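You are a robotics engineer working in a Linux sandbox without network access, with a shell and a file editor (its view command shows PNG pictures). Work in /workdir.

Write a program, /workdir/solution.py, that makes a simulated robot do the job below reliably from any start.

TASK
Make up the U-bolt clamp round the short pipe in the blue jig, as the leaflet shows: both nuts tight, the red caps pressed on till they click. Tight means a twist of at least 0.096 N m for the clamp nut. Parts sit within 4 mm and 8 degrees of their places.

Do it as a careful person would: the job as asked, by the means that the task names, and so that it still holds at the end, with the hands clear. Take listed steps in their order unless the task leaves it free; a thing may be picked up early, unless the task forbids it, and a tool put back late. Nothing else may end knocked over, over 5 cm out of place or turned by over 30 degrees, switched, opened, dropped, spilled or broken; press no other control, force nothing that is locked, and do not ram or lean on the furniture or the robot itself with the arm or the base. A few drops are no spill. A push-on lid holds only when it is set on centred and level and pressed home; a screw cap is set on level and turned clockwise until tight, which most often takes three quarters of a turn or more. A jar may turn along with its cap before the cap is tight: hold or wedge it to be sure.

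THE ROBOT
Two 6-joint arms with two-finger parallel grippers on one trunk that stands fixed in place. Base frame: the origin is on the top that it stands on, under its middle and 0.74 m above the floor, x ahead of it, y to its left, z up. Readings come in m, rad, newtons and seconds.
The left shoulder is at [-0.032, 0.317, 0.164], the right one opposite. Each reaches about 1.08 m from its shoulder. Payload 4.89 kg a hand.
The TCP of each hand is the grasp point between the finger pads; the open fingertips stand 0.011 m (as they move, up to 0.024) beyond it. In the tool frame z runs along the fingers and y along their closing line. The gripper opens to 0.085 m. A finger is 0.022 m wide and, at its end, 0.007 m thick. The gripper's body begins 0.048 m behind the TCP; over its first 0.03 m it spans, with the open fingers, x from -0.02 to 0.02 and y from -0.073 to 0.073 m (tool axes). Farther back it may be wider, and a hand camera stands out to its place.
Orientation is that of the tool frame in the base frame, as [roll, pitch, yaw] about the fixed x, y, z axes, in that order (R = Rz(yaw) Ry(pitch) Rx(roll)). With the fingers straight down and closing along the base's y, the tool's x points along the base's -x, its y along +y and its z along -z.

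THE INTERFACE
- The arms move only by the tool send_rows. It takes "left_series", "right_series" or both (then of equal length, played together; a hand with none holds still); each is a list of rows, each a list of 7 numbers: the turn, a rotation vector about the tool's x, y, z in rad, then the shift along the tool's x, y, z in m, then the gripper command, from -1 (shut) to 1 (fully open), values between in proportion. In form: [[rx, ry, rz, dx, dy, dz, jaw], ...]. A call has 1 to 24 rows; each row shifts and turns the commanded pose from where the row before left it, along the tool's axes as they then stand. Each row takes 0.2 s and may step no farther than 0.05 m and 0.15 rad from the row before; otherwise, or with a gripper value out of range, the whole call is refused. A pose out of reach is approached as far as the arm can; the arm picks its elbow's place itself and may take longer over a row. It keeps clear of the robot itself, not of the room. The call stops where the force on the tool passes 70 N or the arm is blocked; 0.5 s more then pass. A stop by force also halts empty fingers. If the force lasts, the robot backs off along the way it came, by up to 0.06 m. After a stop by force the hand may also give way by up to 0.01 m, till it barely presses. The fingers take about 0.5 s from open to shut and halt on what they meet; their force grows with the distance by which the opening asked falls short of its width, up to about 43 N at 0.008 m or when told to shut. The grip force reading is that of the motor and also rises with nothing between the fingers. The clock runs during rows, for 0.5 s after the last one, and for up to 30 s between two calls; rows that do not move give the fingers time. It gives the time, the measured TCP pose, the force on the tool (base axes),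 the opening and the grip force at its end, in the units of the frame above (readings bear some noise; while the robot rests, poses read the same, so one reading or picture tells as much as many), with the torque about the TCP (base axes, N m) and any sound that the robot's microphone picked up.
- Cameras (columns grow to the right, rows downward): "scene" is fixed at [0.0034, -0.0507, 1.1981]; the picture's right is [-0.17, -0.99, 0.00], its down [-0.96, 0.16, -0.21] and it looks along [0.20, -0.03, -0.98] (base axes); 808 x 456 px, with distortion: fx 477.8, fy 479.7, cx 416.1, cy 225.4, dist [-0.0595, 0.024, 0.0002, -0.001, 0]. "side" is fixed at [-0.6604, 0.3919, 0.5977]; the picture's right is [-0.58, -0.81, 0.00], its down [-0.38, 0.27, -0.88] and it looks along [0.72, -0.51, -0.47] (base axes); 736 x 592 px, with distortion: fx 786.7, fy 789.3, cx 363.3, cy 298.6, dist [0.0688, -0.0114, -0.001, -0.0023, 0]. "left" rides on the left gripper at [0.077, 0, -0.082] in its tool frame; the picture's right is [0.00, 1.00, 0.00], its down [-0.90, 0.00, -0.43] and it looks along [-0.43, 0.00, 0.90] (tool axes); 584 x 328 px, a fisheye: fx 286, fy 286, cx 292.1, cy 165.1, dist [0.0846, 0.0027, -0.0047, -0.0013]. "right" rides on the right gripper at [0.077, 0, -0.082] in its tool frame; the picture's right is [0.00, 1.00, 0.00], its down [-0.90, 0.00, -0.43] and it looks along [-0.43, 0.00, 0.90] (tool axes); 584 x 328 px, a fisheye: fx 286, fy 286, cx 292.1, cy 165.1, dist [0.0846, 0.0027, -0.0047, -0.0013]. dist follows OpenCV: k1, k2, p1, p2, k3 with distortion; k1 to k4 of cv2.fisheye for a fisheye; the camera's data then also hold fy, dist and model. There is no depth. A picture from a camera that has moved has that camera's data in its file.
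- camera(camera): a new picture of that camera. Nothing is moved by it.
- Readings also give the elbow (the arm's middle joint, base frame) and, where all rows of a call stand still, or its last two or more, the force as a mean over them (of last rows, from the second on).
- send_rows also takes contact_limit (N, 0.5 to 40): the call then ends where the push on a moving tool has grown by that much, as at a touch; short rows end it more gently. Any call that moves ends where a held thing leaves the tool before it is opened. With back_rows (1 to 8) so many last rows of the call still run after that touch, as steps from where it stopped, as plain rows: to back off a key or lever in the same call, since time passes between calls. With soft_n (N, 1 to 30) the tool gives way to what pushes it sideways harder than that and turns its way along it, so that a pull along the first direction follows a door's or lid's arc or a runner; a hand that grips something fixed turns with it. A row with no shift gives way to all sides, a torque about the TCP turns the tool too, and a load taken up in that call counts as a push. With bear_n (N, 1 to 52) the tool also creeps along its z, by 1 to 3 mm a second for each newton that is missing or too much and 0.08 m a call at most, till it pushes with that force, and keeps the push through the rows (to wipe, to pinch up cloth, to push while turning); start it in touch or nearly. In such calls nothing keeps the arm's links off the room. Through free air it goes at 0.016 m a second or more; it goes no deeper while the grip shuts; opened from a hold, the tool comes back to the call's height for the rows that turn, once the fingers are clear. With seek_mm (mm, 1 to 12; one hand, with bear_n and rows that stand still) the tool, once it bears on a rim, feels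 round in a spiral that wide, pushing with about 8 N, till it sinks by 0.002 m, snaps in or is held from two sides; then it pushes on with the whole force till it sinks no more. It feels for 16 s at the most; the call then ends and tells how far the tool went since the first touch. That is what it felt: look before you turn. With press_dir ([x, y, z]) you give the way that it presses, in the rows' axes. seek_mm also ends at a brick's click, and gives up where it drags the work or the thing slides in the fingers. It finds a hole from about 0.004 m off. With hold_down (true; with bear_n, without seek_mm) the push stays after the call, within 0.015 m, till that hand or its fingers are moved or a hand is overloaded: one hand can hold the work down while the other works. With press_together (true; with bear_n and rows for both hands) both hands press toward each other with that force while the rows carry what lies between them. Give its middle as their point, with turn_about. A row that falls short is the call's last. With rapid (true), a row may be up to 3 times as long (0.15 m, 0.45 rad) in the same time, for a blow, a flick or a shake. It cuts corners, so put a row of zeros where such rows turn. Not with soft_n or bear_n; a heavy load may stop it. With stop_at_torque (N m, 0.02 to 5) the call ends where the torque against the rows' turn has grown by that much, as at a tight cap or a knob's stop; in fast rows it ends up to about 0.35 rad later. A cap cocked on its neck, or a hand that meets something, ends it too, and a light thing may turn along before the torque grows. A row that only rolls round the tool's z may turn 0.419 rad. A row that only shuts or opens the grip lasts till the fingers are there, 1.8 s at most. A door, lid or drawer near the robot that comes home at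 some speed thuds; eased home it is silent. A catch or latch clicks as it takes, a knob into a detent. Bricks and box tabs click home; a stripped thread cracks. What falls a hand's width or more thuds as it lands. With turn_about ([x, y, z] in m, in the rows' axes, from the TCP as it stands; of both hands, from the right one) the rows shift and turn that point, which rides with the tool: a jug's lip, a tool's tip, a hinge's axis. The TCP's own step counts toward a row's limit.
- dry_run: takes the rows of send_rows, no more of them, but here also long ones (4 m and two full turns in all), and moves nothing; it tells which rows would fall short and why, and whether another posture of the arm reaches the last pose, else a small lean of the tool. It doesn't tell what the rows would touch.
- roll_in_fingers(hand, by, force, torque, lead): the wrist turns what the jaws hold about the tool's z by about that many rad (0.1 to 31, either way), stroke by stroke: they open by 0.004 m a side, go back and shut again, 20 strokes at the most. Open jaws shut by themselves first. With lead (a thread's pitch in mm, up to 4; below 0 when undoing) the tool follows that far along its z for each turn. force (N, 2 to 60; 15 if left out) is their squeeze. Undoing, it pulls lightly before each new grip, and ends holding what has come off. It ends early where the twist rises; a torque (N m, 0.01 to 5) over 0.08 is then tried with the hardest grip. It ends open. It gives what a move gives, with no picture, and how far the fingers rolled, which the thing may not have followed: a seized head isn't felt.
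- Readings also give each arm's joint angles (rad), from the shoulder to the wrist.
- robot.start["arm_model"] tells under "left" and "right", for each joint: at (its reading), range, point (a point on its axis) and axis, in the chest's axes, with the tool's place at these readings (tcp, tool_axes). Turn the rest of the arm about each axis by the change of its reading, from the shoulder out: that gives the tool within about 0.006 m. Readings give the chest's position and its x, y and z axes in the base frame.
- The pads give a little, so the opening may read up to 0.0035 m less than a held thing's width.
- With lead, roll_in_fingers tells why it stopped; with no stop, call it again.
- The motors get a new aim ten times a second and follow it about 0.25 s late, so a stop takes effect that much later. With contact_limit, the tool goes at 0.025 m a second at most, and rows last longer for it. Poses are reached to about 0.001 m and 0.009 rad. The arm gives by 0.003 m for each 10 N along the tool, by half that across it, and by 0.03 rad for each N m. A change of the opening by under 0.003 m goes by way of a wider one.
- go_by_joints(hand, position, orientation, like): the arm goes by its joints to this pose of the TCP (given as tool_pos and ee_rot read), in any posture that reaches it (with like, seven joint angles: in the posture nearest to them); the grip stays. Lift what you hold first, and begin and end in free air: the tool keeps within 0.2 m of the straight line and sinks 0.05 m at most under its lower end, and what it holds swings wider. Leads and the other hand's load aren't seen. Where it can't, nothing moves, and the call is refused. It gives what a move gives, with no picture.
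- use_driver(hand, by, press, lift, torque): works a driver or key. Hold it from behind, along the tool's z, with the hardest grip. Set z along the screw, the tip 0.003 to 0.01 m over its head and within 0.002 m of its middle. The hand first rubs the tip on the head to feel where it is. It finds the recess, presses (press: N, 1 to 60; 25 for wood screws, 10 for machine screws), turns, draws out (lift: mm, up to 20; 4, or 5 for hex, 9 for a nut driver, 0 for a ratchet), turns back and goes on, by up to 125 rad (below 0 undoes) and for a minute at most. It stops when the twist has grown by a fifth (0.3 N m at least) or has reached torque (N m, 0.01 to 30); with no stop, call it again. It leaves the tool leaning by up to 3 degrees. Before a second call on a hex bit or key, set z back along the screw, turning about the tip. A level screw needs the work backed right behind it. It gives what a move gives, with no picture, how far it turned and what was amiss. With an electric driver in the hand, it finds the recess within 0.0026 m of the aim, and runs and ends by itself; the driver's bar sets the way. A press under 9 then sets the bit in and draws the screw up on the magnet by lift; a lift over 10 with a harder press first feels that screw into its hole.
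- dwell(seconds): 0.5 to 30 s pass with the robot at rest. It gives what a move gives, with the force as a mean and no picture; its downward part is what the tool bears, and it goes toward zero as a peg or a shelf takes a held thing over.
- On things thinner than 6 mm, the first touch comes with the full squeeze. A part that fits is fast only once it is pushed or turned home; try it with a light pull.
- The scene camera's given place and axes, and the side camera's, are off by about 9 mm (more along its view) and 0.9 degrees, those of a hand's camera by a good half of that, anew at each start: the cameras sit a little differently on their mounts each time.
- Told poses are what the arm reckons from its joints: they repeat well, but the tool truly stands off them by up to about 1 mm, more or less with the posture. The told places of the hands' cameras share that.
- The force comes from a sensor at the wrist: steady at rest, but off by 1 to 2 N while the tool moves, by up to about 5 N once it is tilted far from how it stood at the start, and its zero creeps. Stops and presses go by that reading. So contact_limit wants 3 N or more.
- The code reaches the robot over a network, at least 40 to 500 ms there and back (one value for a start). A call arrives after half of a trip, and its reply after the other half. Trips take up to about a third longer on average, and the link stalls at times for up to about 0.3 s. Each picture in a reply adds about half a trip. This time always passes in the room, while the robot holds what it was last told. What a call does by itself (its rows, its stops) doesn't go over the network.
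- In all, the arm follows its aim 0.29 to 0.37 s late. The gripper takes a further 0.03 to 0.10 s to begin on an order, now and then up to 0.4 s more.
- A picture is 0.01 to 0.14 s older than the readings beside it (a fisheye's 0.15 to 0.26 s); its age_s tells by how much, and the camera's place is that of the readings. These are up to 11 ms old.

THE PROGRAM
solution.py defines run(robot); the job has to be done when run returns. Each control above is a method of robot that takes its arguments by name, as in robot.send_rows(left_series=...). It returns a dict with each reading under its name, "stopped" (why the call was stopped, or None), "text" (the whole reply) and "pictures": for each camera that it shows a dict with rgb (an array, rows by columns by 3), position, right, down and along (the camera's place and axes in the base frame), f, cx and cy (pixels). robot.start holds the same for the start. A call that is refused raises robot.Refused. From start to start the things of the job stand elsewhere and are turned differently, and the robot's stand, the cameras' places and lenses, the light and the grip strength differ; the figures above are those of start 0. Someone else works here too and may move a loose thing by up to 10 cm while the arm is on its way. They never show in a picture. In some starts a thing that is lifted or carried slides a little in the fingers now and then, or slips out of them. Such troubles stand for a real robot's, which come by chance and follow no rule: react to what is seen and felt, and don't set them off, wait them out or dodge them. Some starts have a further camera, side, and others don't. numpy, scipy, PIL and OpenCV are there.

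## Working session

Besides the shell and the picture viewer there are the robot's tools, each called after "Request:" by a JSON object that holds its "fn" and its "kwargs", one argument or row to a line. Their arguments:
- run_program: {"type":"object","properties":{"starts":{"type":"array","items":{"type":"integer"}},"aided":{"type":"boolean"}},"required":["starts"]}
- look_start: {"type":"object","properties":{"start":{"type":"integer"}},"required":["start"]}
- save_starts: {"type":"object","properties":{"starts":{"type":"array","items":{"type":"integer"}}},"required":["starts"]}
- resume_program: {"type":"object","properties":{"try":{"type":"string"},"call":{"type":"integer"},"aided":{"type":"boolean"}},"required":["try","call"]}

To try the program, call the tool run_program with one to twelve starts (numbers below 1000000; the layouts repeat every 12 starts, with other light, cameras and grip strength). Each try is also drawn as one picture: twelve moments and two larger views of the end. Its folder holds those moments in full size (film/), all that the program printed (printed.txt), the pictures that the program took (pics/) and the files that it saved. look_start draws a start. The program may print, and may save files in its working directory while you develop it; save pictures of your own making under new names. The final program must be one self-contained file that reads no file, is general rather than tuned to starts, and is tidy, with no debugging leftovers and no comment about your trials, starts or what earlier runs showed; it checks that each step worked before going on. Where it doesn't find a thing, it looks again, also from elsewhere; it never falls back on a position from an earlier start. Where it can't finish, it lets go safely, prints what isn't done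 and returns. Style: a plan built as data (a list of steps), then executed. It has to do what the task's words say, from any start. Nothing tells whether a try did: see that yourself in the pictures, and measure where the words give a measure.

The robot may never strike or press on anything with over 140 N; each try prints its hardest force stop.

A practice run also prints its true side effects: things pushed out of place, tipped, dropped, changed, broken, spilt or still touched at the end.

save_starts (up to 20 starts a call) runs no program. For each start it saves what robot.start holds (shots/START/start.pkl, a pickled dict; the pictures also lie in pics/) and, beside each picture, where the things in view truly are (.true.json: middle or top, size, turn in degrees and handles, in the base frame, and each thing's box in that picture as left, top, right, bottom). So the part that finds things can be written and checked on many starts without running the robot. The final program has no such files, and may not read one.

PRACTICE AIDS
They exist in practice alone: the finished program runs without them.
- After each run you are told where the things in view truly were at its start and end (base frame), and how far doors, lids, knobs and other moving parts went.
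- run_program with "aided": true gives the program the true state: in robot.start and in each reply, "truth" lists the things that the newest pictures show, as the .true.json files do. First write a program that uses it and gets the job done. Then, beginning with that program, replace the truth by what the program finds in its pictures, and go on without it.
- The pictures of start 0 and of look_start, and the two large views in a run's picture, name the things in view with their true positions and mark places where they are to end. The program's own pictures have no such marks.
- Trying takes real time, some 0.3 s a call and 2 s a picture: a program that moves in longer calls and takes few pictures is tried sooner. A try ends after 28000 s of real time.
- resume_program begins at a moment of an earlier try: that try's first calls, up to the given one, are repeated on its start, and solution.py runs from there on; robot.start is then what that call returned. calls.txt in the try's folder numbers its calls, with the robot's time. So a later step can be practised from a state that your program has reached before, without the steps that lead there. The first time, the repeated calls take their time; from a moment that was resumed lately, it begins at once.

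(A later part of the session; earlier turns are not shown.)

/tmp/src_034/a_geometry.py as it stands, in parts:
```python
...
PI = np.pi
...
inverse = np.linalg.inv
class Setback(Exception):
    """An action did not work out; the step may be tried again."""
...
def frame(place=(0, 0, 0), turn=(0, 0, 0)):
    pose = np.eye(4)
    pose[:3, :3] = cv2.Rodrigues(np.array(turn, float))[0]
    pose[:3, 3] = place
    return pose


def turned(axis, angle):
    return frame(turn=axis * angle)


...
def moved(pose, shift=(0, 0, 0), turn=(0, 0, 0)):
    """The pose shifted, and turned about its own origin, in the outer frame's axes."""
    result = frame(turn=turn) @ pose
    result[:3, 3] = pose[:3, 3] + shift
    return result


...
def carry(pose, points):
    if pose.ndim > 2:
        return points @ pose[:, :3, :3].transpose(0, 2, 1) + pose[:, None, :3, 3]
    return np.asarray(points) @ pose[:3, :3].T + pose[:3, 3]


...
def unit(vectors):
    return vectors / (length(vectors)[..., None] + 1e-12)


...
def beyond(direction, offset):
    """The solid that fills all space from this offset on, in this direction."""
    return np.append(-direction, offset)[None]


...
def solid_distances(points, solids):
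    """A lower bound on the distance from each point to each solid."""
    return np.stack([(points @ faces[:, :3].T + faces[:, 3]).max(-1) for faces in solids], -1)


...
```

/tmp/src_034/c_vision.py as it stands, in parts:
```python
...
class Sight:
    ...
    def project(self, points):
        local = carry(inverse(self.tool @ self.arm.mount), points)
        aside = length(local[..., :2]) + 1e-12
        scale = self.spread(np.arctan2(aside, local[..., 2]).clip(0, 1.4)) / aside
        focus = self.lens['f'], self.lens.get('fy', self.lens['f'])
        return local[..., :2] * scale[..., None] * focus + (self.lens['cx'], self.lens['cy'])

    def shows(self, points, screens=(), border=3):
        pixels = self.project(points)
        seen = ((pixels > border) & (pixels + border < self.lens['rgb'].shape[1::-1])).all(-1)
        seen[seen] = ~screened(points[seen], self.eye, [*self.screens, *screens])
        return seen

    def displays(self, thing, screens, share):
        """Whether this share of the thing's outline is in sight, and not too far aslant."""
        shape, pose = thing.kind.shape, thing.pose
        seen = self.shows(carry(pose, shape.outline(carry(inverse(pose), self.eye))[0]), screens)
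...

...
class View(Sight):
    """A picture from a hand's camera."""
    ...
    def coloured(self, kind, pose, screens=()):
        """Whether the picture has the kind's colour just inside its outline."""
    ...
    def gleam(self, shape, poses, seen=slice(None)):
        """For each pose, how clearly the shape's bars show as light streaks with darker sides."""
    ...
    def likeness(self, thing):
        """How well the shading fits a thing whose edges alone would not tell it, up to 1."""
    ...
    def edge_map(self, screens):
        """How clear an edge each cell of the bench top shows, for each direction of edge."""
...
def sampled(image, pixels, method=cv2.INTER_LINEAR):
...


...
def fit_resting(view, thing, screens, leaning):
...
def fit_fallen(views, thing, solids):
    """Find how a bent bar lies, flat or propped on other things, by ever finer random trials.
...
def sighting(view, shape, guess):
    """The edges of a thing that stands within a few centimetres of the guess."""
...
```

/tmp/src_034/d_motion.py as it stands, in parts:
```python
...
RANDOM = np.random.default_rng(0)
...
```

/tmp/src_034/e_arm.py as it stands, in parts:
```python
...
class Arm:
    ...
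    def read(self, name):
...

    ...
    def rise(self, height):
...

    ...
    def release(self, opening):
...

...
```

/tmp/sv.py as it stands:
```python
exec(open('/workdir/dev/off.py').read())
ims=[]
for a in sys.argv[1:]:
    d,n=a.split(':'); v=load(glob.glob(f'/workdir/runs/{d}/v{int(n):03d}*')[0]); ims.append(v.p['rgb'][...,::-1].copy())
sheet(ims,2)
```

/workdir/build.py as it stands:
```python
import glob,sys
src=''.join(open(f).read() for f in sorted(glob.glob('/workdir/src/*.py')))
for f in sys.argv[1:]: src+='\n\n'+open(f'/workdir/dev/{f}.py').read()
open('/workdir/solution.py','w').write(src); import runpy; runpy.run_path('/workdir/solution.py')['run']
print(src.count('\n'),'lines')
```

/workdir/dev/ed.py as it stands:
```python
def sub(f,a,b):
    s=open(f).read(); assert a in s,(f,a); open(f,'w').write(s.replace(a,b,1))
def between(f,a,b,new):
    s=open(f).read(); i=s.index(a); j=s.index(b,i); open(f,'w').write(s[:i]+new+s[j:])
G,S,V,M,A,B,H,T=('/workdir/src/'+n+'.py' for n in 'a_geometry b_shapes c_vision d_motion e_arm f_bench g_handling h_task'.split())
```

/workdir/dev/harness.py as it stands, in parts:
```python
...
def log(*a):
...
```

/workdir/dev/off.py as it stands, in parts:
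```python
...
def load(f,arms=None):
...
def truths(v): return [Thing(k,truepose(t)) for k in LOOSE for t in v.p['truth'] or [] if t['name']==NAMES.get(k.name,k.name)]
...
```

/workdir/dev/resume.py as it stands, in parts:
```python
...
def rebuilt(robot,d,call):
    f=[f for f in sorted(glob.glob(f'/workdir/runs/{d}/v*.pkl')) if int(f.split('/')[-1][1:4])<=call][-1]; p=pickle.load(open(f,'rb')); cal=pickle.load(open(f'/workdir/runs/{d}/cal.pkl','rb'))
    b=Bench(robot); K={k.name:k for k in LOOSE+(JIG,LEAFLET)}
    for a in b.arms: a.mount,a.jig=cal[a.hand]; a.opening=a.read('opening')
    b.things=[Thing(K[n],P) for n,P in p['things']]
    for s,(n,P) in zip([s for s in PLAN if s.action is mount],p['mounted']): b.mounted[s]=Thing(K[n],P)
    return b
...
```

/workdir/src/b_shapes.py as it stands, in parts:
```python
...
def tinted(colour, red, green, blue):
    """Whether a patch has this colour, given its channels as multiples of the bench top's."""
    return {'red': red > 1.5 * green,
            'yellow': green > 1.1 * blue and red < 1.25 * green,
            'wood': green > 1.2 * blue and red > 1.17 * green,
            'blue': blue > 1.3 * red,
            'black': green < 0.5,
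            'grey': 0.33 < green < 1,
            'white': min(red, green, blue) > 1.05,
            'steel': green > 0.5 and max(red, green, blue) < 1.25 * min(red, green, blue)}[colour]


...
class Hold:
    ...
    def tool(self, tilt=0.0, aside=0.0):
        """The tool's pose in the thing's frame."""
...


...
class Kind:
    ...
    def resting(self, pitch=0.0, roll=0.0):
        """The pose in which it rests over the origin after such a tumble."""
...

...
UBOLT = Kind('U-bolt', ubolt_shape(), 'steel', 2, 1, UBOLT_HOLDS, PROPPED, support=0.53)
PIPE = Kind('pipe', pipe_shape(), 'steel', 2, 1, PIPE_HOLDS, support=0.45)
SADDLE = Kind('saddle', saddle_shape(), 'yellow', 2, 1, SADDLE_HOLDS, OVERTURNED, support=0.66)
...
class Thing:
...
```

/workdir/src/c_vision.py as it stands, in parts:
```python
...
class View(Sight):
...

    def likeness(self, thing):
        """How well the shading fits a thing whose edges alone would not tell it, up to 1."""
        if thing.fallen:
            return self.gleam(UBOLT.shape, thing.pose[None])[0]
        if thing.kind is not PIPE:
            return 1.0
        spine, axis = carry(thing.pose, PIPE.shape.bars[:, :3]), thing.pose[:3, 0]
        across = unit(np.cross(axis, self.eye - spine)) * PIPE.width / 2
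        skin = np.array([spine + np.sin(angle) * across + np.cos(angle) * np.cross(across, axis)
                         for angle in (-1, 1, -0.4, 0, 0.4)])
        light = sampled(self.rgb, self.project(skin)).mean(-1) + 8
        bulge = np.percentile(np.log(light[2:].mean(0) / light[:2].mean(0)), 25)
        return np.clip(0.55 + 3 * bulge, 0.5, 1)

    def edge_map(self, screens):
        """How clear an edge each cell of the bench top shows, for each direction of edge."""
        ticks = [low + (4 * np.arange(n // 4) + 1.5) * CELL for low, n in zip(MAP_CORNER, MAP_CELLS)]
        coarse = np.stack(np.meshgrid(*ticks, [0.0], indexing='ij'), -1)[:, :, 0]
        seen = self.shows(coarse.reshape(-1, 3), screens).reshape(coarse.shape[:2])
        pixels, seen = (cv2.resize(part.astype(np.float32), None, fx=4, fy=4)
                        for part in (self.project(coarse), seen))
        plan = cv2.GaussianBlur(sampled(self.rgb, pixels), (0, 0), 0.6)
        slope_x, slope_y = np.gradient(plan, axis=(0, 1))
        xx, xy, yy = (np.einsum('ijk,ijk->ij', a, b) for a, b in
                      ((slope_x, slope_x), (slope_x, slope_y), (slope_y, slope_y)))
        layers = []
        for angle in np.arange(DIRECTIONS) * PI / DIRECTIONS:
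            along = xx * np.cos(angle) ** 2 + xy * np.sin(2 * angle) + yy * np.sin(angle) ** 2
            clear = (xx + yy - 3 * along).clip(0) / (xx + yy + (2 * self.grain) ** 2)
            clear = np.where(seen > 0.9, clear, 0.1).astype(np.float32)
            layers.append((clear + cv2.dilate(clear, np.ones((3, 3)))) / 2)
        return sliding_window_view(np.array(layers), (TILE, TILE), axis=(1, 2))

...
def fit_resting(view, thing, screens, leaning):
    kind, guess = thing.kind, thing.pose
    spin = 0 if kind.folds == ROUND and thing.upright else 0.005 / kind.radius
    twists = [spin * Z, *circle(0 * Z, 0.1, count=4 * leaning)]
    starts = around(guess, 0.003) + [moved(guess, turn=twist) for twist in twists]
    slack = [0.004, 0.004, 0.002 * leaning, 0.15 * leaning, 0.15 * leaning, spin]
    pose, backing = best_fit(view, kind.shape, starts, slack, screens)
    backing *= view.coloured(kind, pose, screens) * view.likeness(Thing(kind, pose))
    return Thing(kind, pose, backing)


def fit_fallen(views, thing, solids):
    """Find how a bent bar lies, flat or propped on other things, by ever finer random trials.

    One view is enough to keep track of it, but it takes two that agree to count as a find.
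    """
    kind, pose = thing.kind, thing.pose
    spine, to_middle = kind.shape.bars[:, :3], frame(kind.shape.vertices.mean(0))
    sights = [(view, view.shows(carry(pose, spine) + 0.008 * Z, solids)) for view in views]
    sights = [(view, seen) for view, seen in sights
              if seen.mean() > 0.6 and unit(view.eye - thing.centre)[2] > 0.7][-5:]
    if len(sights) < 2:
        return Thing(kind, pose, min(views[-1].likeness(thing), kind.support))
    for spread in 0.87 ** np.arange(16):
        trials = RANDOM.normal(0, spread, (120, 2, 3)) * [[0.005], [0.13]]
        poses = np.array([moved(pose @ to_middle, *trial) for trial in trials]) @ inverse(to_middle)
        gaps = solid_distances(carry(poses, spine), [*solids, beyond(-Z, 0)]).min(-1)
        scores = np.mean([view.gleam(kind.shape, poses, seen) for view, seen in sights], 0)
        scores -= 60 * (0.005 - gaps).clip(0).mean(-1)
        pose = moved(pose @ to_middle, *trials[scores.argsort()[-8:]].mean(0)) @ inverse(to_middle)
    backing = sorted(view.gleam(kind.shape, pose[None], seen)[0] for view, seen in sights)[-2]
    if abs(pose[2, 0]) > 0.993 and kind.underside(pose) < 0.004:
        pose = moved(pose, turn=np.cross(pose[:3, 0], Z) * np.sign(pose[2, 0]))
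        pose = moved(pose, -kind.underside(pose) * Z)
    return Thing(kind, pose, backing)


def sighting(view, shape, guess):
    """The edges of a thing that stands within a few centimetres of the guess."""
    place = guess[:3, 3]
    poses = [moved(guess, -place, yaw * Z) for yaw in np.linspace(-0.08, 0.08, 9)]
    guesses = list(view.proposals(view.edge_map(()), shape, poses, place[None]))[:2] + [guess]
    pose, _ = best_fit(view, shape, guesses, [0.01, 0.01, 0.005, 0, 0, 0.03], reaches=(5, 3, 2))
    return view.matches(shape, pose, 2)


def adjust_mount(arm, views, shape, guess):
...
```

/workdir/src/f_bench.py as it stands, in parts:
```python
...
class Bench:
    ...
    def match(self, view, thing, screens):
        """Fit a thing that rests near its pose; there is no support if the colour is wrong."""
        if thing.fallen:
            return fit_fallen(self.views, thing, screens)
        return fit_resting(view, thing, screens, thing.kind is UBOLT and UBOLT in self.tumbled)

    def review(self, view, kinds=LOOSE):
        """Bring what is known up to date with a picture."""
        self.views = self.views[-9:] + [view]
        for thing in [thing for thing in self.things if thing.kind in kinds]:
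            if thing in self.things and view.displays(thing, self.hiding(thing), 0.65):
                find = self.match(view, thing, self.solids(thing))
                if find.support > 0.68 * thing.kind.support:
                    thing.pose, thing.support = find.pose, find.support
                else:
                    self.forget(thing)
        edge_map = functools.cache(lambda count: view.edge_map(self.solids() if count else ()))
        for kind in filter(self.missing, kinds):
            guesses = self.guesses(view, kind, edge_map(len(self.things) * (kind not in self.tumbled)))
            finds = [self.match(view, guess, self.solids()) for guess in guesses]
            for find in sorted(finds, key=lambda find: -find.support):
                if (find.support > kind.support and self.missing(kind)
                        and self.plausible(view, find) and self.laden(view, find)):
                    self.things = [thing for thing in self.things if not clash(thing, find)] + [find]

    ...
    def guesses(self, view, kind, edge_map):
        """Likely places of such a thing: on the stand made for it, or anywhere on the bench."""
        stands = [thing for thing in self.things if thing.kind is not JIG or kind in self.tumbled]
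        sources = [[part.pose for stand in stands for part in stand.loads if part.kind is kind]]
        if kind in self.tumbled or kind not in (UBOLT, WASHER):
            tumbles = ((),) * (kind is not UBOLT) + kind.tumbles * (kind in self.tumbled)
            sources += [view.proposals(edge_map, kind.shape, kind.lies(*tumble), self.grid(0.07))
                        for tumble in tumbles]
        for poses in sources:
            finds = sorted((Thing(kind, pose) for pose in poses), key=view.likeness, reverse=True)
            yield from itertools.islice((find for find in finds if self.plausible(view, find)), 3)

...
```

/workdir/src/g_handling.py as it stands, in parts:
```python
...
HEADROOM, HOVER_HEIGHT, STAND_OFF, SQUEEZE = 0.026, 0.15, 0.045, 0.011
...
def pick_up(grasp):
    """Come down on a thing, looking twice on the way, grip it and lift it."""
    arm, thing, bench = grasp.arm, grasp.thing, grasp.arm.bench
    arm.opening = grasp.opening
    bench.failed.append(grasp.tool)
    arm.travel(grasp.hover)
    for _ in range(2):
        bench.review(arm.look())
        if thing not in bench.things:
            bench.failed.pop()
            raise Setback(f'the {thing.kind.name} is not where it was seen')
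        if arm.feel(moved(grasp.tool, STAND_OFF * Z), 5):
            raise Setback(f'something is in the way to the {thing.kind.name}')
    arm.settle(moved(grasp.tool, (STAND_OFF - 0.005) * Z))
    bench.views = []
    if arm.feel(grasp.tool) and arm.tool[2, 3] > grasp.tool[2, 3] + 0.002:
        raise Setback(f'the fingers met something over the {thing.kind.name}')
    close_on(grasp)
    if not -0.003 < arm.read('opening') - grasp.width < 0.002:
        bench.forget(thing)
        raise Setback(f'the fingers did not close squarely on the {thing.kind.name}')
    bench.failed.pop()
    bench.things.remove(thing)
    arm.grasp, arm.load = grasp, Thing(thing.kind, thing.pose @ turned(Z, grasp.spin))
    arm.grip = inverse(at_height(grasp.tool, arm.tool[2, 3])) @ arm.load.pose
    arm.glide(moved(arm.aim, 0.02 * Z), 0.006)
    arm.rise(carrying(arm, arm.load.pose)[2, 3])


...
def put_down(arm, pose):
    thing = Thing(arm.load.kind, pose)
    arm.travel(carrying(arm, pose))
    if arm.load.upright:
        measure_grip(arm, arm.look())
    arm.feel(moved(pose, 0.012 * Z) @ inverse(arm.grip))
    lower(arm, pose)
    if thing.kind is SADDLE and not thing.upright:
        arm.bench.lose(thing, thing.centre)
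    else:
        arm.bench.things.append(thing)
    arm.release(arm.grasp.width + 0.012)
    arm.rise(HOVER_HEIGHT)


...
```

```bash
cd /workdir && export OMP_NUM_THREADS=1 && python - <<'E'
exec(open('/workdir/dev/ed.py').read())
between(V,"def fit_fallen(","def sighting(",'''def fit_fallen(views, thing, solids):
    """Find how a bent bar lies by ever finer random trials: flat, unless something props it up.

    One view is enough to keep track of it, but it takes two that agree to count as a find.
    """
    def refined(pose, freedom):
        def varied(trial):
            return moved(pose @ to_middle, *trial) @ inverse(to_middle)

        for spread in 0.87 ** np.arange(16):
            trials = RANDOM.normal(0, spread, (120, 2, 3)) * [[0.005], [0.13]] * freedom
            poses = np.array([varied(trial) for trial in trials])
            gaps = solid_distances(carry(poses, spine), [*solids, beyond(-Z, 0)]).min(-1)
            scores = np.mean([view.gleam(kind.shape, poses, seen) for view, seen in sights], 0)
            scores -= 60 * (0.005 - gaps).clip(0).mean(-1)
            pose = varied(trials[scores.argsort()[-8:]].mean(0))
        return pose

    kind = thing.kind
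    spine, to_middle = kind.shape.bars[:, :3], frame(kind.shape.vertices.mean(0))
    sights = [(view, view.shows(carry(thing.pose, spine) + 0.008 * Z, solids)) for view in views]
    sights = [(view, seen) for view, seen in sights
              if seen.mean() > 0.6 and unit(view.eye - thing.centre)[2] > 0.7][-5:]
    if len(sights) < 2:
        return replace(thing, support=min(views[-1].likeness(thing), kind.support))
    pose = refined(thing.pose, 1)
    middle = carry(pose, to_middle[:3, 3]) * (1, 1, 0)
    flat = frame(middle, np.arctan2(pose[1, 2], pose[0, 2]) * Z) @ kind.resting(PI / 2)
    if solid_distances(carry(flat, spine), solids).min() > 0.003:
        pose = refined(flat @ turned(Z, PI * (pose[2, 0] > 0)), [X + Y, Z])
    backing = sorted(view.gleam(kind.shape, pose[None], seen)[0] for view, seen in sights)[-2]
    return Thing(kind, pose, backing)


''')
sub(H,"""    arm.release(arm.grasp.width + 0.012)
    arm.rise(HOVER_HEIGHT)""","""    arm.bench.failed.clear()
    arm.release(arm.grasp.width + 0.012)
    arm.rise(HOVER_HEIGHT)""")
E
cat > /tmp/pl.py <<'E'
exec(open('/workdir/dev/off.py').read())
def bulge(v,pose,A=(-1,1,-.4,0,.4)):
    spine,axis=carry(pose,PIPE.shape.bars[:,:3]),pose[:3,0]; ac=unit(np.cross(axis,v.eye-spine))*.021
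    skin=np.array([spine+np.sin(a)*ac+np.cos(a)*np.cross(ac,axis) for a in A]); L=sampled(v.rgb,v.project(skin)).mean(-1)+8
    return np.percentile(np.log(L[2:].mean(0)/L[:2].mean(0)),25)
View.likeness=lambda *a:1.
for d in sorted(glob.glob('/workdir/runs/03[046]_*')+glob.glob('/workdir/runs/024_*')+glob.glob('/workdir/runs/017_*')):
    arms={}; cal=pickle.load(open(d+'/cal.pkl','rb')); out=[]
    for f in sorted(glob.glob(d+'/v*.pkl'))[:45]:
        if not any(k in f for k in('search','pick_up','calib')): continue
        v=load(f,arms)
        if v.tool[2,3]>.3 or any(k=='pipe' for k,_ in v.p['mounted']): continue
        v.arm.mount=cal[v.arm.hand][0]; T=[t for t in truths(v) if t.kind is PIPE]
        if T and v.displays(T[0],(),.78): r=fit_resting(v,T[0],(),False); out.append(f"{r.support*100:.0f}/{bulge(v,r.pose)*100:.0f}{'p'*('pick' in f)}")
    print(d[-11:].replace('start',''),*out[:9])
E
python /tmp/pl.py; python /tmp/sv.py 036_start38:65 036_start38:87 036_start38:178 036_start47:123
```

```text
017_20 63/50 74/29 59/28 63/49 64/40 60/46 64/24 72/31 75/42
017_21 75/21 46/29p 50/22p 39/22 44/23 52/21 47/26p 49/19p
017_23 77/-6 59/-18 75/-4 79/-1 73/12p 53/-9p 62/45p 63/38p
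017_28 74/27 59/52p 62/51p 50/26p 57/23p
024_22 63/19 75/28p 62/20p
024_24 62/47 71/43p 61/25p
024_25 71/34 72/48 62/47 61/37 54/34 54/30p 57/16p
024_26 64/21 64/37 62/51p 50/46p 63/21p 51/17p
024_27 59/8 68/6 69/10 61/8 64/-8 51/2 68/16 62/10 61/21
024_29 75/26 67/18 78/29p 63/18p 71/31p 63/27p
024_30 71/64 53/36 78/22 80/49p 67/42p
024_31 71/33 62/7 55/9 68/35 66/7 61/41 45/53p 53/54p 55/47
030_22 75/21 75/29p 66/21p
030_27 62/9 63/6 50/-16 59/20p 56/7p
030_29 63/15 73/27p 59/17p 68/36p 69/26p
030_30 69/62 71/43 83/27p 75/21p 72/54 78/48p 51/37p
030_31
030_33 77/43 65/25p 68/19p
034_31 59/6 74/33 71/35 53/8 67/6 54/54 53/54p 56/58p 55/20p
034_40 73/25 63/26p 72/32p 68/49p 70/34p
034_45 60/27 55/27p 56/20p
036_37 71/40 68/33 59/39 59/42 63/37 62/41p 55/35p 66/49 65/48
036_38 70/26 27/40 52/53 69/23 67/22 29/13p 64/24 70/41 28/34
036_41 84/28 47/33p 54/34p 56/31p 63/27p 62/50 65/29p 67/19p
036_47 61/9 56/10p 55/-9p 69/2 62/15 55/6p 53/-10p 70/3 52/17
```

View /tmp/m.png

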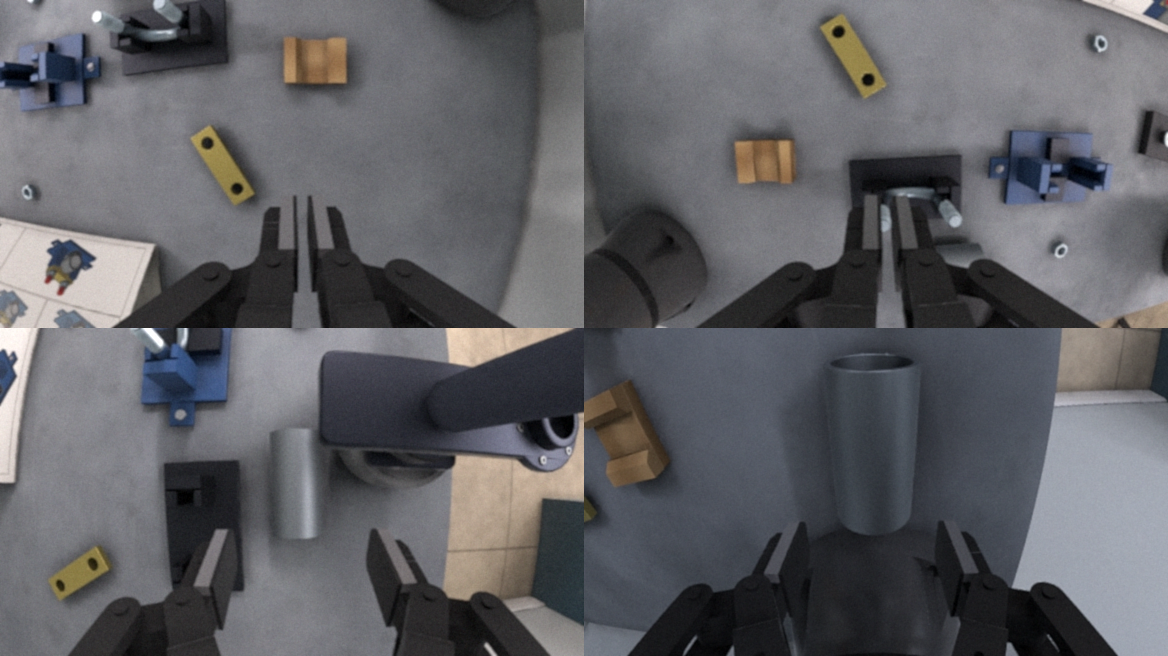

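```bash
cd /workdir && export OMP_NUM_THREADS=1 && python - <<'E'
exec(open('/workdir/dev/ed.py').read())
between(V,"    def likeness(self","    def edge_map(",'''    def bulge(self, pose):
        """How much lighter a pipe at this pose shows along its middle than along its sides."""
        spine, axis = carry(pose, PIPE.shape.bars[:, :3]), pose[:3, 0]
        across = unit(np.cross(axis, self.eye - spine)) * PIPE.width / 2
        skin = np.array([spine + np.sin(angle) * across + np.cos(angle) * np.cross(across, axis)
                         for angle in (-1, 1, -0.4, 0, 0.4)])
        light = sampled(self.rgb, self.project(skin)).mean(-1) + 8
        return np.percentile(np.log(light[2:].mean(0) / light[:2].mean(0)), 25).clip(-0.2, 0.35)

''')
sub(V,"""    backing *= view.coloured(kind, pose, screens) * view.likeness(Thing(kind, pose))
    return Thing(kind, pose, backing)""","""    if kind is PIPE:
        backing += 0.4 * view.bulge(pose)
    return Thing(kind, pose, backing * (1 if view.coloured(kind, pose, screens) else 0.6))""")
sub(V,"""        return replace(thing, support=min(views[-1].likeness(thing), kind.support))""",
"""        glimpse = views[-1].gleam(kind.shape, thing.pose[None])[0]
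        return replace(thing, support=min(glimpse, kind.support))""")
sub(B,"""            finds = sorted((Thing(kind, pose) for pose in poses), key=view.likeness, reverse=True)
""","""            finds = [Thing(kind, pose) for pose in poses]
            if finds and finds[0].fallen:
                finds.sort(key=lambda find: -view.gleam(kind.shape, find.pose[None])[0])
""")
sub(B,"0.68 * thing.kind.support","0.55 * thing.kind.support")
sub(B,'"""Fit a thing that rests near its pose; there is no support if the colour is wrong."""','"""Fit a thing that rests near its pose."""')
sub(S,"PIPE_HOLDS, support=0.45","PIPE_HOLDS, support=0.54")
sub(S,"'black': green < 0.5,","'black': green < 0.56,")
sub(H,"""            bench.failed.pop()
            raise Setback(f'the {thing.kind.name} is not where""","""            raise Setback(f'the {thing.kind.name} is not where""")
E
cat dev/scan_eval.py | head -30; python build.py harness drops resume
```

```text
# replay the saved views through Bench.review and compare with the truth after each
exec(open('/workdir/dev/off.py').read())
from multiprocessing import Pool
cv2.setNumThreads(1)
def work(pat):
    b=None; out=[]; t0=time.time(); VS=list(survey_views(pat)); ALL=[t for v in VS for t in v.T]
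    for v in VS:
        if b is None: b=Bench.__new__(Bench); b.things=list(v.fixed); b.mounted={}; b.tumbled=set(); b.arms=[]; b.last_seen={}
        before=list(b.things); old={t:t.pose for t in before}; b.review(v)
        out+=[f'{v.name[-3:]}:lost {t.kind.name}' for t in before if t not in b.things]
        for t in b.things:
            if t.kind in LOOSE and old.get(t) is not t.pose:
                e=min([length((t.pose-u.pose)[:2,3]) for u in ALL if u.kind is t.kind]+[1])
                if e>.004: out.append(f'{v.name[-3:]}:{t.kind.name} {e*1000:.0f}')
    if b: print(pat,len(VS),f'{time.time()-t0:.0f}s','missing',[k.name for k in LOOSE if b.missing(k)],out,flush=True)
with Pool(2) as p: p.map(work,[os.path.basename(d) for d in sorted(glob.glob('/workdir/runs/01[34]_*'))],1)
1954 lines
```

```bash
cd /workdir && export OMP_NUM_THREADS=1 && sed -i 's/b.last_seen={}/b.last_seen={}; b.views=[]/' dev/scan_eval.py && python dev/scan_eval.py | cut -c1-170; python dev/lint.py | head -3
```

```text
013_start21 5 12s missing ['washer', 'pipe rest', 'saddle', 'nut', 'pipe'] []
013_start20 19 25s missing [] ['011:washer board 6', '011:washer 6', '011:washer 7', '011:holder 6', '011:U-bolt 5', '011:nut 7', '013:holder 6', '013:U-bolt 5', '017:hol
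013_start23 5 11s missing ['pipe rest', 'saddle', 'cap', 'pipe'] []
013_start22 19 28s missing [] []
014_start21 5 12s missing ['pipe rest', 'saddle', 'nut', 'pipe'] []
014_start23 17 28s missing [] ['040:pipe 5']
014_start25 17 28s missing [] []
014_start26 17 21s missing [] []
014_start27 17 23s missing [] []
014_start28 17 16s missing [] []
014_start30 5 15s missing ['washer board', 'washer', 'U-bolt', 'pipe rest', 'nut', 'pipe'] ['011:nut 174', '013:nut 176', '017:lost nut']
014_start29 17 34s missing [] []
014_start31 17 35s missing [] []
014_start32 17 24s missing [] []
014_start34 17 27s missing [] []
undefined ['refusal', 'setback']
unused ['_']
undefined global top self
```

Request:
{"fn": "run_program", "kwargs": {
  "starts": [37,38,47,46],
  "aided": true
}}

```text
start 37: the program ran to its end; ended at 1224 s after 620 calls; force stops 0; side effects: none; picture: runs/037_start37/film.png
truly, at the start (base frame, m): u-bolt middle [0.136, 0.124, 0.051], turned -59.0 degrees; short pipe middle [0.292, 0.063, 0.021], turned 50.0 degrees; saddle middle [0.283, 0.229, 0.008], turned 131.0 degrees; clamp washer middle [0.246, -0.287, 0.027], turned -99.0 degrees; clamp washer middle [0.237, -0.342, 0.027], turned -99.0 degrees; clamp nut middle [0.261, -0.067, 0.005], turned 19.0 degrees; red thread cap middle [0.107, -0.029, 0.008], turned -89.0 degrees; clamp nut middle [0.046, -0.244, 0.005], turned 156.0 degrees; red thread cap middle [0.148, -0.006, 0.008], turned -65.0 degrees; leaflet middle [0.463, -0.014, 0.133], turned -87.0 degrees; washer board middle [0.241, -0.314, 0.015], turned -99.0 degrees
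truly, at the end (base frame, m): u-bolt middle [0.191, -0.08, 0.051], turned -90.0 degrees; short pipe middle [0.25, 0.041, 0.042], turned -151.0 degrees; saddle middle [0.283, 0.229, 0.008], turned 131.0 degrees; clamp washer middle [0.246, -0.287, 0.027], turned -99.0 degrees; clamp washer middle [0.237, -0.342, 0.027], turned -99.0 degrees; clamp nut middle [0.261, -0.067, 0.005], turned 19.0 degrees; red thread cap middle [0.107, -0.029, 0.008], turned -89.0 degrees; clamp nut middle [0.046, -0.244, 0.005], turned 156.0 degrees; red thread cap middle [0.148, -0.006, 0.008], turned -65.0 degrees; pipe rest middle [0.2, 0.24, 0.01], turned -90.0 degrees; black holder middle [0.136, 0.126, 0.026], turned -59.0 degrees; leaflet middle [0.463, -0.014, 0.133], turned -87.0 degrees
stand the U-bolt in the jig: the U-bolt slipped out of the fingers
stand the U-bolt in the jig: the U-bolt does not go down onto its seat
stand the U-bolt in the jig: the U-bolt does not lie on its seat
stand the U-bolt in the jig: neither hand can get at the U-bolt
stand the U-bolt in the jig: neither hand can get at the U-bolt
lay the pipe between its legs: the pipe slipped out of the fingers
lay the pipe between its legs: no pipe is to be seen
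lay the pipe between its legs: no pipe is to be seen
lay the pipe between its legs: no pipe is to be seen
lay the pipe between its legs: no pipe is to be seen
lay the pipe between its legs: no pipe is to be seen
lay the pipe between its legs: no pipe is to be seen
lay the pipe between its legs: no pipe is to be seen
FAILED lay the pipe between its legs

start 38: the program ran to its end; ended at 569 s after 261 calls; force stops 0; side effects: none; picture: runs/037_start38/film.png
truly, at the start (base frame, m): u-bolt middle [0.166, 0.09, 0.051], turned -87.0 degrees; short pipe middle [0.084, 0.049, 0.021], turned 2.0 degrees; saddle middle [0.305, 0.145, 0.008], turned -149.0 degrees; clamp washer middle [0.233, -0.263, 0.027], turned -99.0 degrees; clamp washer middle [0.224, -0.319, 0.027], turned -99.0 degrees; clamp nut middle [0.341, -0.142, 0.005], turned -163.0 degrees; red thread cap middle [0.307, -0.322, 0.008], turned -111.0 degrees; clamp nut middle [0.082, -0.113, 0.005], turned 88.0 degrees; red thread cap middle [0.32, -0.387, 0.008], turned 7.0 degrees; leaflet middle [0.484, -0.165, 0.133], turned -94.0 degrees; rack post middle [0.261, -0.664, 0.128], turned -90.0 degrees; rack post middle [0.261, -0.736, 0.128], turned -90.0 degrees; black holder middle [0.167, 0.09, 0.026], turned -87.0 degrees; washer board middle [0.229, -0.291, 0.015], turned -99.0 degrees
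truly, at the end (base frame, m): u-bolt middle [0.19, -0.08, 0.051], turned 90.0 degrees; short pipe middle [0.189, -0.08, 0.042], turned -90.0 degrees; saddle middle [0.189, -0.078, 0.063], turned 90.0 degrees; clamp washer middle [0.233, -0.263, 0.027], turned -99.0 degrees; clamp washer middle [0.224, -0.319, 0.027], turned -99.0 degrees; clamp nut middle [0.341, -0.142, 0.005], turned -163.0 degrees; red thread cap middle [0.307, -0.322, 0.008], turned -111.0 degrees; clamp nut middle [0.082, -0.113, 0.005], turned 88.0 degrees; red thread cap middle [0.32, -0.387, 0.008], turned 7.0 degrees; black holder middle [0.167, 0.09, 0.026], turned -87.0 degrees; leaflet middle [0.487, -0.164, 0.133], turned -95.0 degrees; washer board middle [0.229, -0.291, 0.015], turned -99.0 degrees; pipe rest middle [0.2, 0.24, 0.01], turned -90.0 degrees
stand the U-bolt in the jig: the U-bolt slipped out of the fingers
lay the pipe between its legs: the pipe slipped out of the fingers
put the saddle over the legs: the saddle slipped out of the fingers

start 47: the program ran to its end; ended at 728 s after 317 calls; force stops 0; side effects: none; picture: runs/037_start47/film.png
truly, at the start (base frame, m): u-bolt middle [0.171, 0.108, 0.051], turned -120.0 degrees; short pipe middle [0.04, 0.274, 0.021], turned -8.0 degrees; saddle middle [0.329, 0.287, 0.008], turned 5.0 degrees; clamp washer middle [0.087, -0.245, 0.027], turned -51.0 degrees; clamp washer middle [0.122, -0.288, 0.027], turned -51.0 degrees; clamp nut middle [0.078, -0.129, 0.005], turned 16.0 degrees; red thread cap middle [0.082, -0.089, 0.008], turned -25.0 degrees; clamp nut middle [0.277, -0.163, 0.005], turned -121.0 degrees; red thread cap middle [0.235, -0.405, 0.008], turned 140.0 degrees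; leaflet middle [0.433, -0.065, 0.133], turned -94.0 degrees; black holder middle [0.171, 0.107, 0.026], turned -120.0 degrees
truly, at the end (base frame, m): u-bolt middle [0.19, -0.08, 0.051], turned -90.0 degrees; short pipe middle [0.188, -0.08, 0.042], turned -91.0 degrees; saddle middle [0.358, 0.145, 0.013], turned 37.0 degrees; clamp washer middle [0.087, -0.245, 0.027], turned -51.0 degrees; clamp washer middle [0.122, -0.288, 0.027], turned -51.0 degrees; clamp nut middle [0.078, -0.129, 0.005], turned 16.0 degrees; red thread cap middle [0.082, -0.089, 0.008], turned -25.0 degrees; clamp nut middle [0.277, -0.163, 0.005], turned -121.0 degrees; red thread cap middle [0.235, -0.405, 0.008], turned 140.0 degrees; leaflet middle [0.448, -0.068, 0.133], turned -98.0 degrees; black holder middle [0.17, 0.109, 0.026], turned -119.0 degrees; pipe rest middle [0.2, 0.24, 0.01], turned -90.0 degrees
stand the U-bolt in the jig: the U-bolt slipped out of the fingers
lay the pipe between its legs: the pipe slipped out of the fingers
put the saddle over the legs: the saddle slipped out of the fingers
put the saddle over the legs: neither hand can get at the saddle
put the saddle over the legs: neither hand can get at the saddle
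put the saddle over the legs: neither hand can get at the saddle
put the saddle over the legs: neither hand can get at the saddle
put the saddle over the legs: neither hand can get at the saddle
put the saddle over the legs: neither hand can get at the saddle
put the saddle over the legs: neither hand can get at the saddle
FAILED put the saddle over the legs

start 46: the program ran to its end; ended at 720 s after 279 calls; force stops 0; side effects: none; picture: runs/037_start46/film.png
truly, at the start (base frame, m): u-bolt middle [0.26, 0.151, 0.051], turned -72.0 degrees; short pipe middle [0.371, 0.317, 0.021], turned -90.0 degrees; saddle middle [0.054, 0.109, 0.008], turned 76.0 degrees; clamp washer middle [0.232, -0.222, 0.027], turned -114.0 degrees; clamp washer middle [0.209, -0.274, 0.027], turned -114.0 degrees; clamp nut middle [0.259, -0.117, 0.005], turned -169.0 degrees; red thread cap middle [0.023, -0.109, 0.008], turned -51.0 degrees; clamp nut middle [0.1, -0.11, 0.005], turned -72.0 degrees; red thread cap middle [0.11, -0.026, 0.008], turned 109.0 degrees; leaflet middle [0.459, -0.069, 0.133], turned -87.0 degrees; rack post middle [0.261, -0.614, 0.128], turned -90.0 degrees; rack post middle [0.261, -0.686, 0.128], turned -90.0 degrees; black holder middle [0.26, 0.151, 0.026], turned -72.0 degrees; post holder middle [0.265, -0.65, 0.015], turned -90.0 degrees
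truly, at the end (base frame, m): u-bolt middle [0.19, -0.03, 0.051], turned -91.0 degrees; short pipe middle [0.191, -0.03, 0.042], turned 87.0 degrees; saddle middle [0.282, -0.044, 0.008], turned 44.0 degrees; clamp washer middle [0.232, -0.222, 0.027], turned -114.0 degrees; clamp washer middle [0.209, -0.274, 0.027], turned -114.0 degrees; clamp nut middle [0.259, -0.117, 0.005], turned -169.0 degrees; red thread cap middle [0.023, -0.109, 0.008], turned -51.0 degrees; clamp nut middle [0.1, -0.11, 0.005], turned -72.0 degrees; red thread cap middle [0.11, -0.026, 0.008], turned 109.0 degrees; leaflet middle [0.459, -0.069, 0.133], turned -87.0 degrees; washer board middle [0.22, -0.248, 0.015], turned -114.0 degrees; black holder middle [0.261, 0.151, 0.026], turned -72.0 degrees
stand the U-bolt in the jig: the U-bolt slipped out of the fingers
stand the U-bolt in the jig: the U-bolt slipped out of the fingers
stand the U-bolt in the jig: the U-bolt slipped out of the fingers
lay the pipe between its legs: the pipe is not where it was seen
lay the pipe between its legs: the pipe slipped out of the fingers
put the saddle over the legs: the saddle slipped out of the fingers
put the saddle over the legs: neither hand can get at the saddle
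put the saddle over the legs: neither hand can get at the saddle
put the saddle over the legs: neither hand can get at the saddle
put the saddle over the legs: neither hand can get at the saddle
put the saddle over the legs: neither hand can get at the saddle
put the saddle over the legs: neither hand can get at the saddle
put the saddle over the legs: neither hand can get at the saddle
FAILED put the saddle over the legs
```

```bash
cd /workdir && cp -r src /tmp/src_037; for s in 37 46; do echo == $s; sed -n '/STEP stand/,/STEP lay/p' runs/037_start$s/log.txt | grep "GRASP\|SETBACK\|DROP\|GRIP" | cut -c1-100 | uniq -w 12 | head -16; done; for s in 46 47; do grep "DROP sad" runs/037_start$s/log.txt; grep "scan.* saddle \[" runs/037_start$s/log.txt | tail -3; done; python - <<'E'
import pickle,glob
for s in (46,47,38):
    last=None; out=[]
    for f in sorted(glob.glob(f'/workdir/runs/037_start{s}/v*.pkl')):
        for t in pickle.load(open(f,'rb'))['truth']:
            if t['name']=='saddle': sd=t['tilt']
            if t['name']=='leaflet' and (last is None or abs(t['centre'][0]-last)>.0015): last=t['centre'][0]; out.append((f.split('/')[-1],last))
    print(s,'saddle tilt',sd,out)
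E
```

```text
== 37
GRASP U-bolt right 0 plain roomy [136. 124.  88.] [-0.  0. -1.]
DROP U-bolt [ -0.  27. 172.]
SETBACK the U-bolt slipped out of the fingers
GRASP U-bolt right (0, 28, 70) relay roomy [287.  -7.  25.] [ 0. -0. -1.]
    GRIP U-bolt est [-1.  -1.3  4.8] true-est [ 1.7  0.8 -4.5] tilt 1 yaw 0 toolx [ 0.7 -0. ]
SETBACK the U-bolt does not go down onto its seat
    GRIP U-bolt est [-16.3  -1.5  14.2] true-est [ 6.5  1.4 -7.5] tilt 10 yaw 0 toolx [ 0.9 -0. ]
SETBACK the U-bolt does not lie on its seat
SETBACK neither hand can get at the U-bolt
GRASP U-bolt right 0 plain tight [166. -82.  70.] [-0.35 -0.   -0.94]
    GRIP U-bolt est [-1.4 -0.   6. ] true-est [ 0.5  0.1 -0.4] tilt 2 yaw 1 toolx [ 0.9 -0. ]
== 46
GRASP U-bolt left 0 plain roomy [260. 151.  88.] [-0.  0. -1.]
DROP U-bolt [ 60. 123. 171.]
SETBACK the U-bolt slipped out of the fingers
GRASP U-bolt left (0, -28, 44) relay roomy [185. 110.  30.] [-0.05  0.1  -0.99]
SETBACK the U-bolt slipped out of the fingers
GRASP U-bolt right 0 plain roomy [175. 150.  22.] [ 0.63 -0.36 -0.69]
SETBACK the U-bolt slipped out of the fingers
GRASP U-bolt right 0 plain roomy [147. 166.  20.] [ 0.58 -0.41 -0.71]
    GRIP U-bolt est [-2.5 -0.8  1.1] true-est [ 1.8  0.7 -0.7] tilt 1 yaw 0 toolx [ 0.7 -0. ]
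DROP saddle [ 14.  24. 157.]
    scan v279 saddle [280.3 -46.9] 0.62 err 3.4
    scan v279 saddle [266.1 -60.9] 0.40 err 23.2
    scan v279 saddle [282.  -43.7] 0.77 err 0.3
DROP saddle [181. 267. 210.]
    scan v317 saddle [358.  144.4] 0.84 err 0.6
    scan v317 saddle [363.1 137.7] 0.85 err 9.0
    scan v317 saddle [402.4 142.4] 0.46 err 44.4
46 saddle tilt 180 [('v010_search.pkl', 0.459)]
47 saddle tilt 90 [('v009_search.pkl', 0.433), ('v193_search.pkl', 0.448)]
38 saddle tilt 6 [('v010_search.pkl', 0.484), ('v110_pick_up.pkl', 0.487)]
```

```bash
cd /workdir && ls && wc -l src/*.py && python build.py && python dev/lint.py; cat build.py
```

```text
build.py
dev
lst.py
old
pics
runs
shots
solution.py
src
start0
  121 src/a_geometry.py
  328 src/b_shapes.py
  291 src/c_vision.py
  228 src/d_motion.py
  193 src/e_arm.py
  196 src/f_bench.py
  232 src/g_handling.py
  253 src/h_task.py
 1842 total
1842 lines
undefined ['refusal', 'setback']
unused ['_']
undefined global top self
long [273, 427, 552, 569, 1017, 1104, 1196, 1231, 1256, 1261, 1425, 1512, 1549, 1603]
import glob,sys
src=''.join(open(f).read() for f in sorted(glob.glob('/workdir/src/*.py')))
for f in sys.argv[1:]: src+='\n\n'+open(f'/workdir/dev/{f}.py').read()
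open('/workdir/solution.py','w').write(src); import runpy; runpy.run_path('/workdir/solution.py')['run']
print(src.count('\n'),'lines')
```

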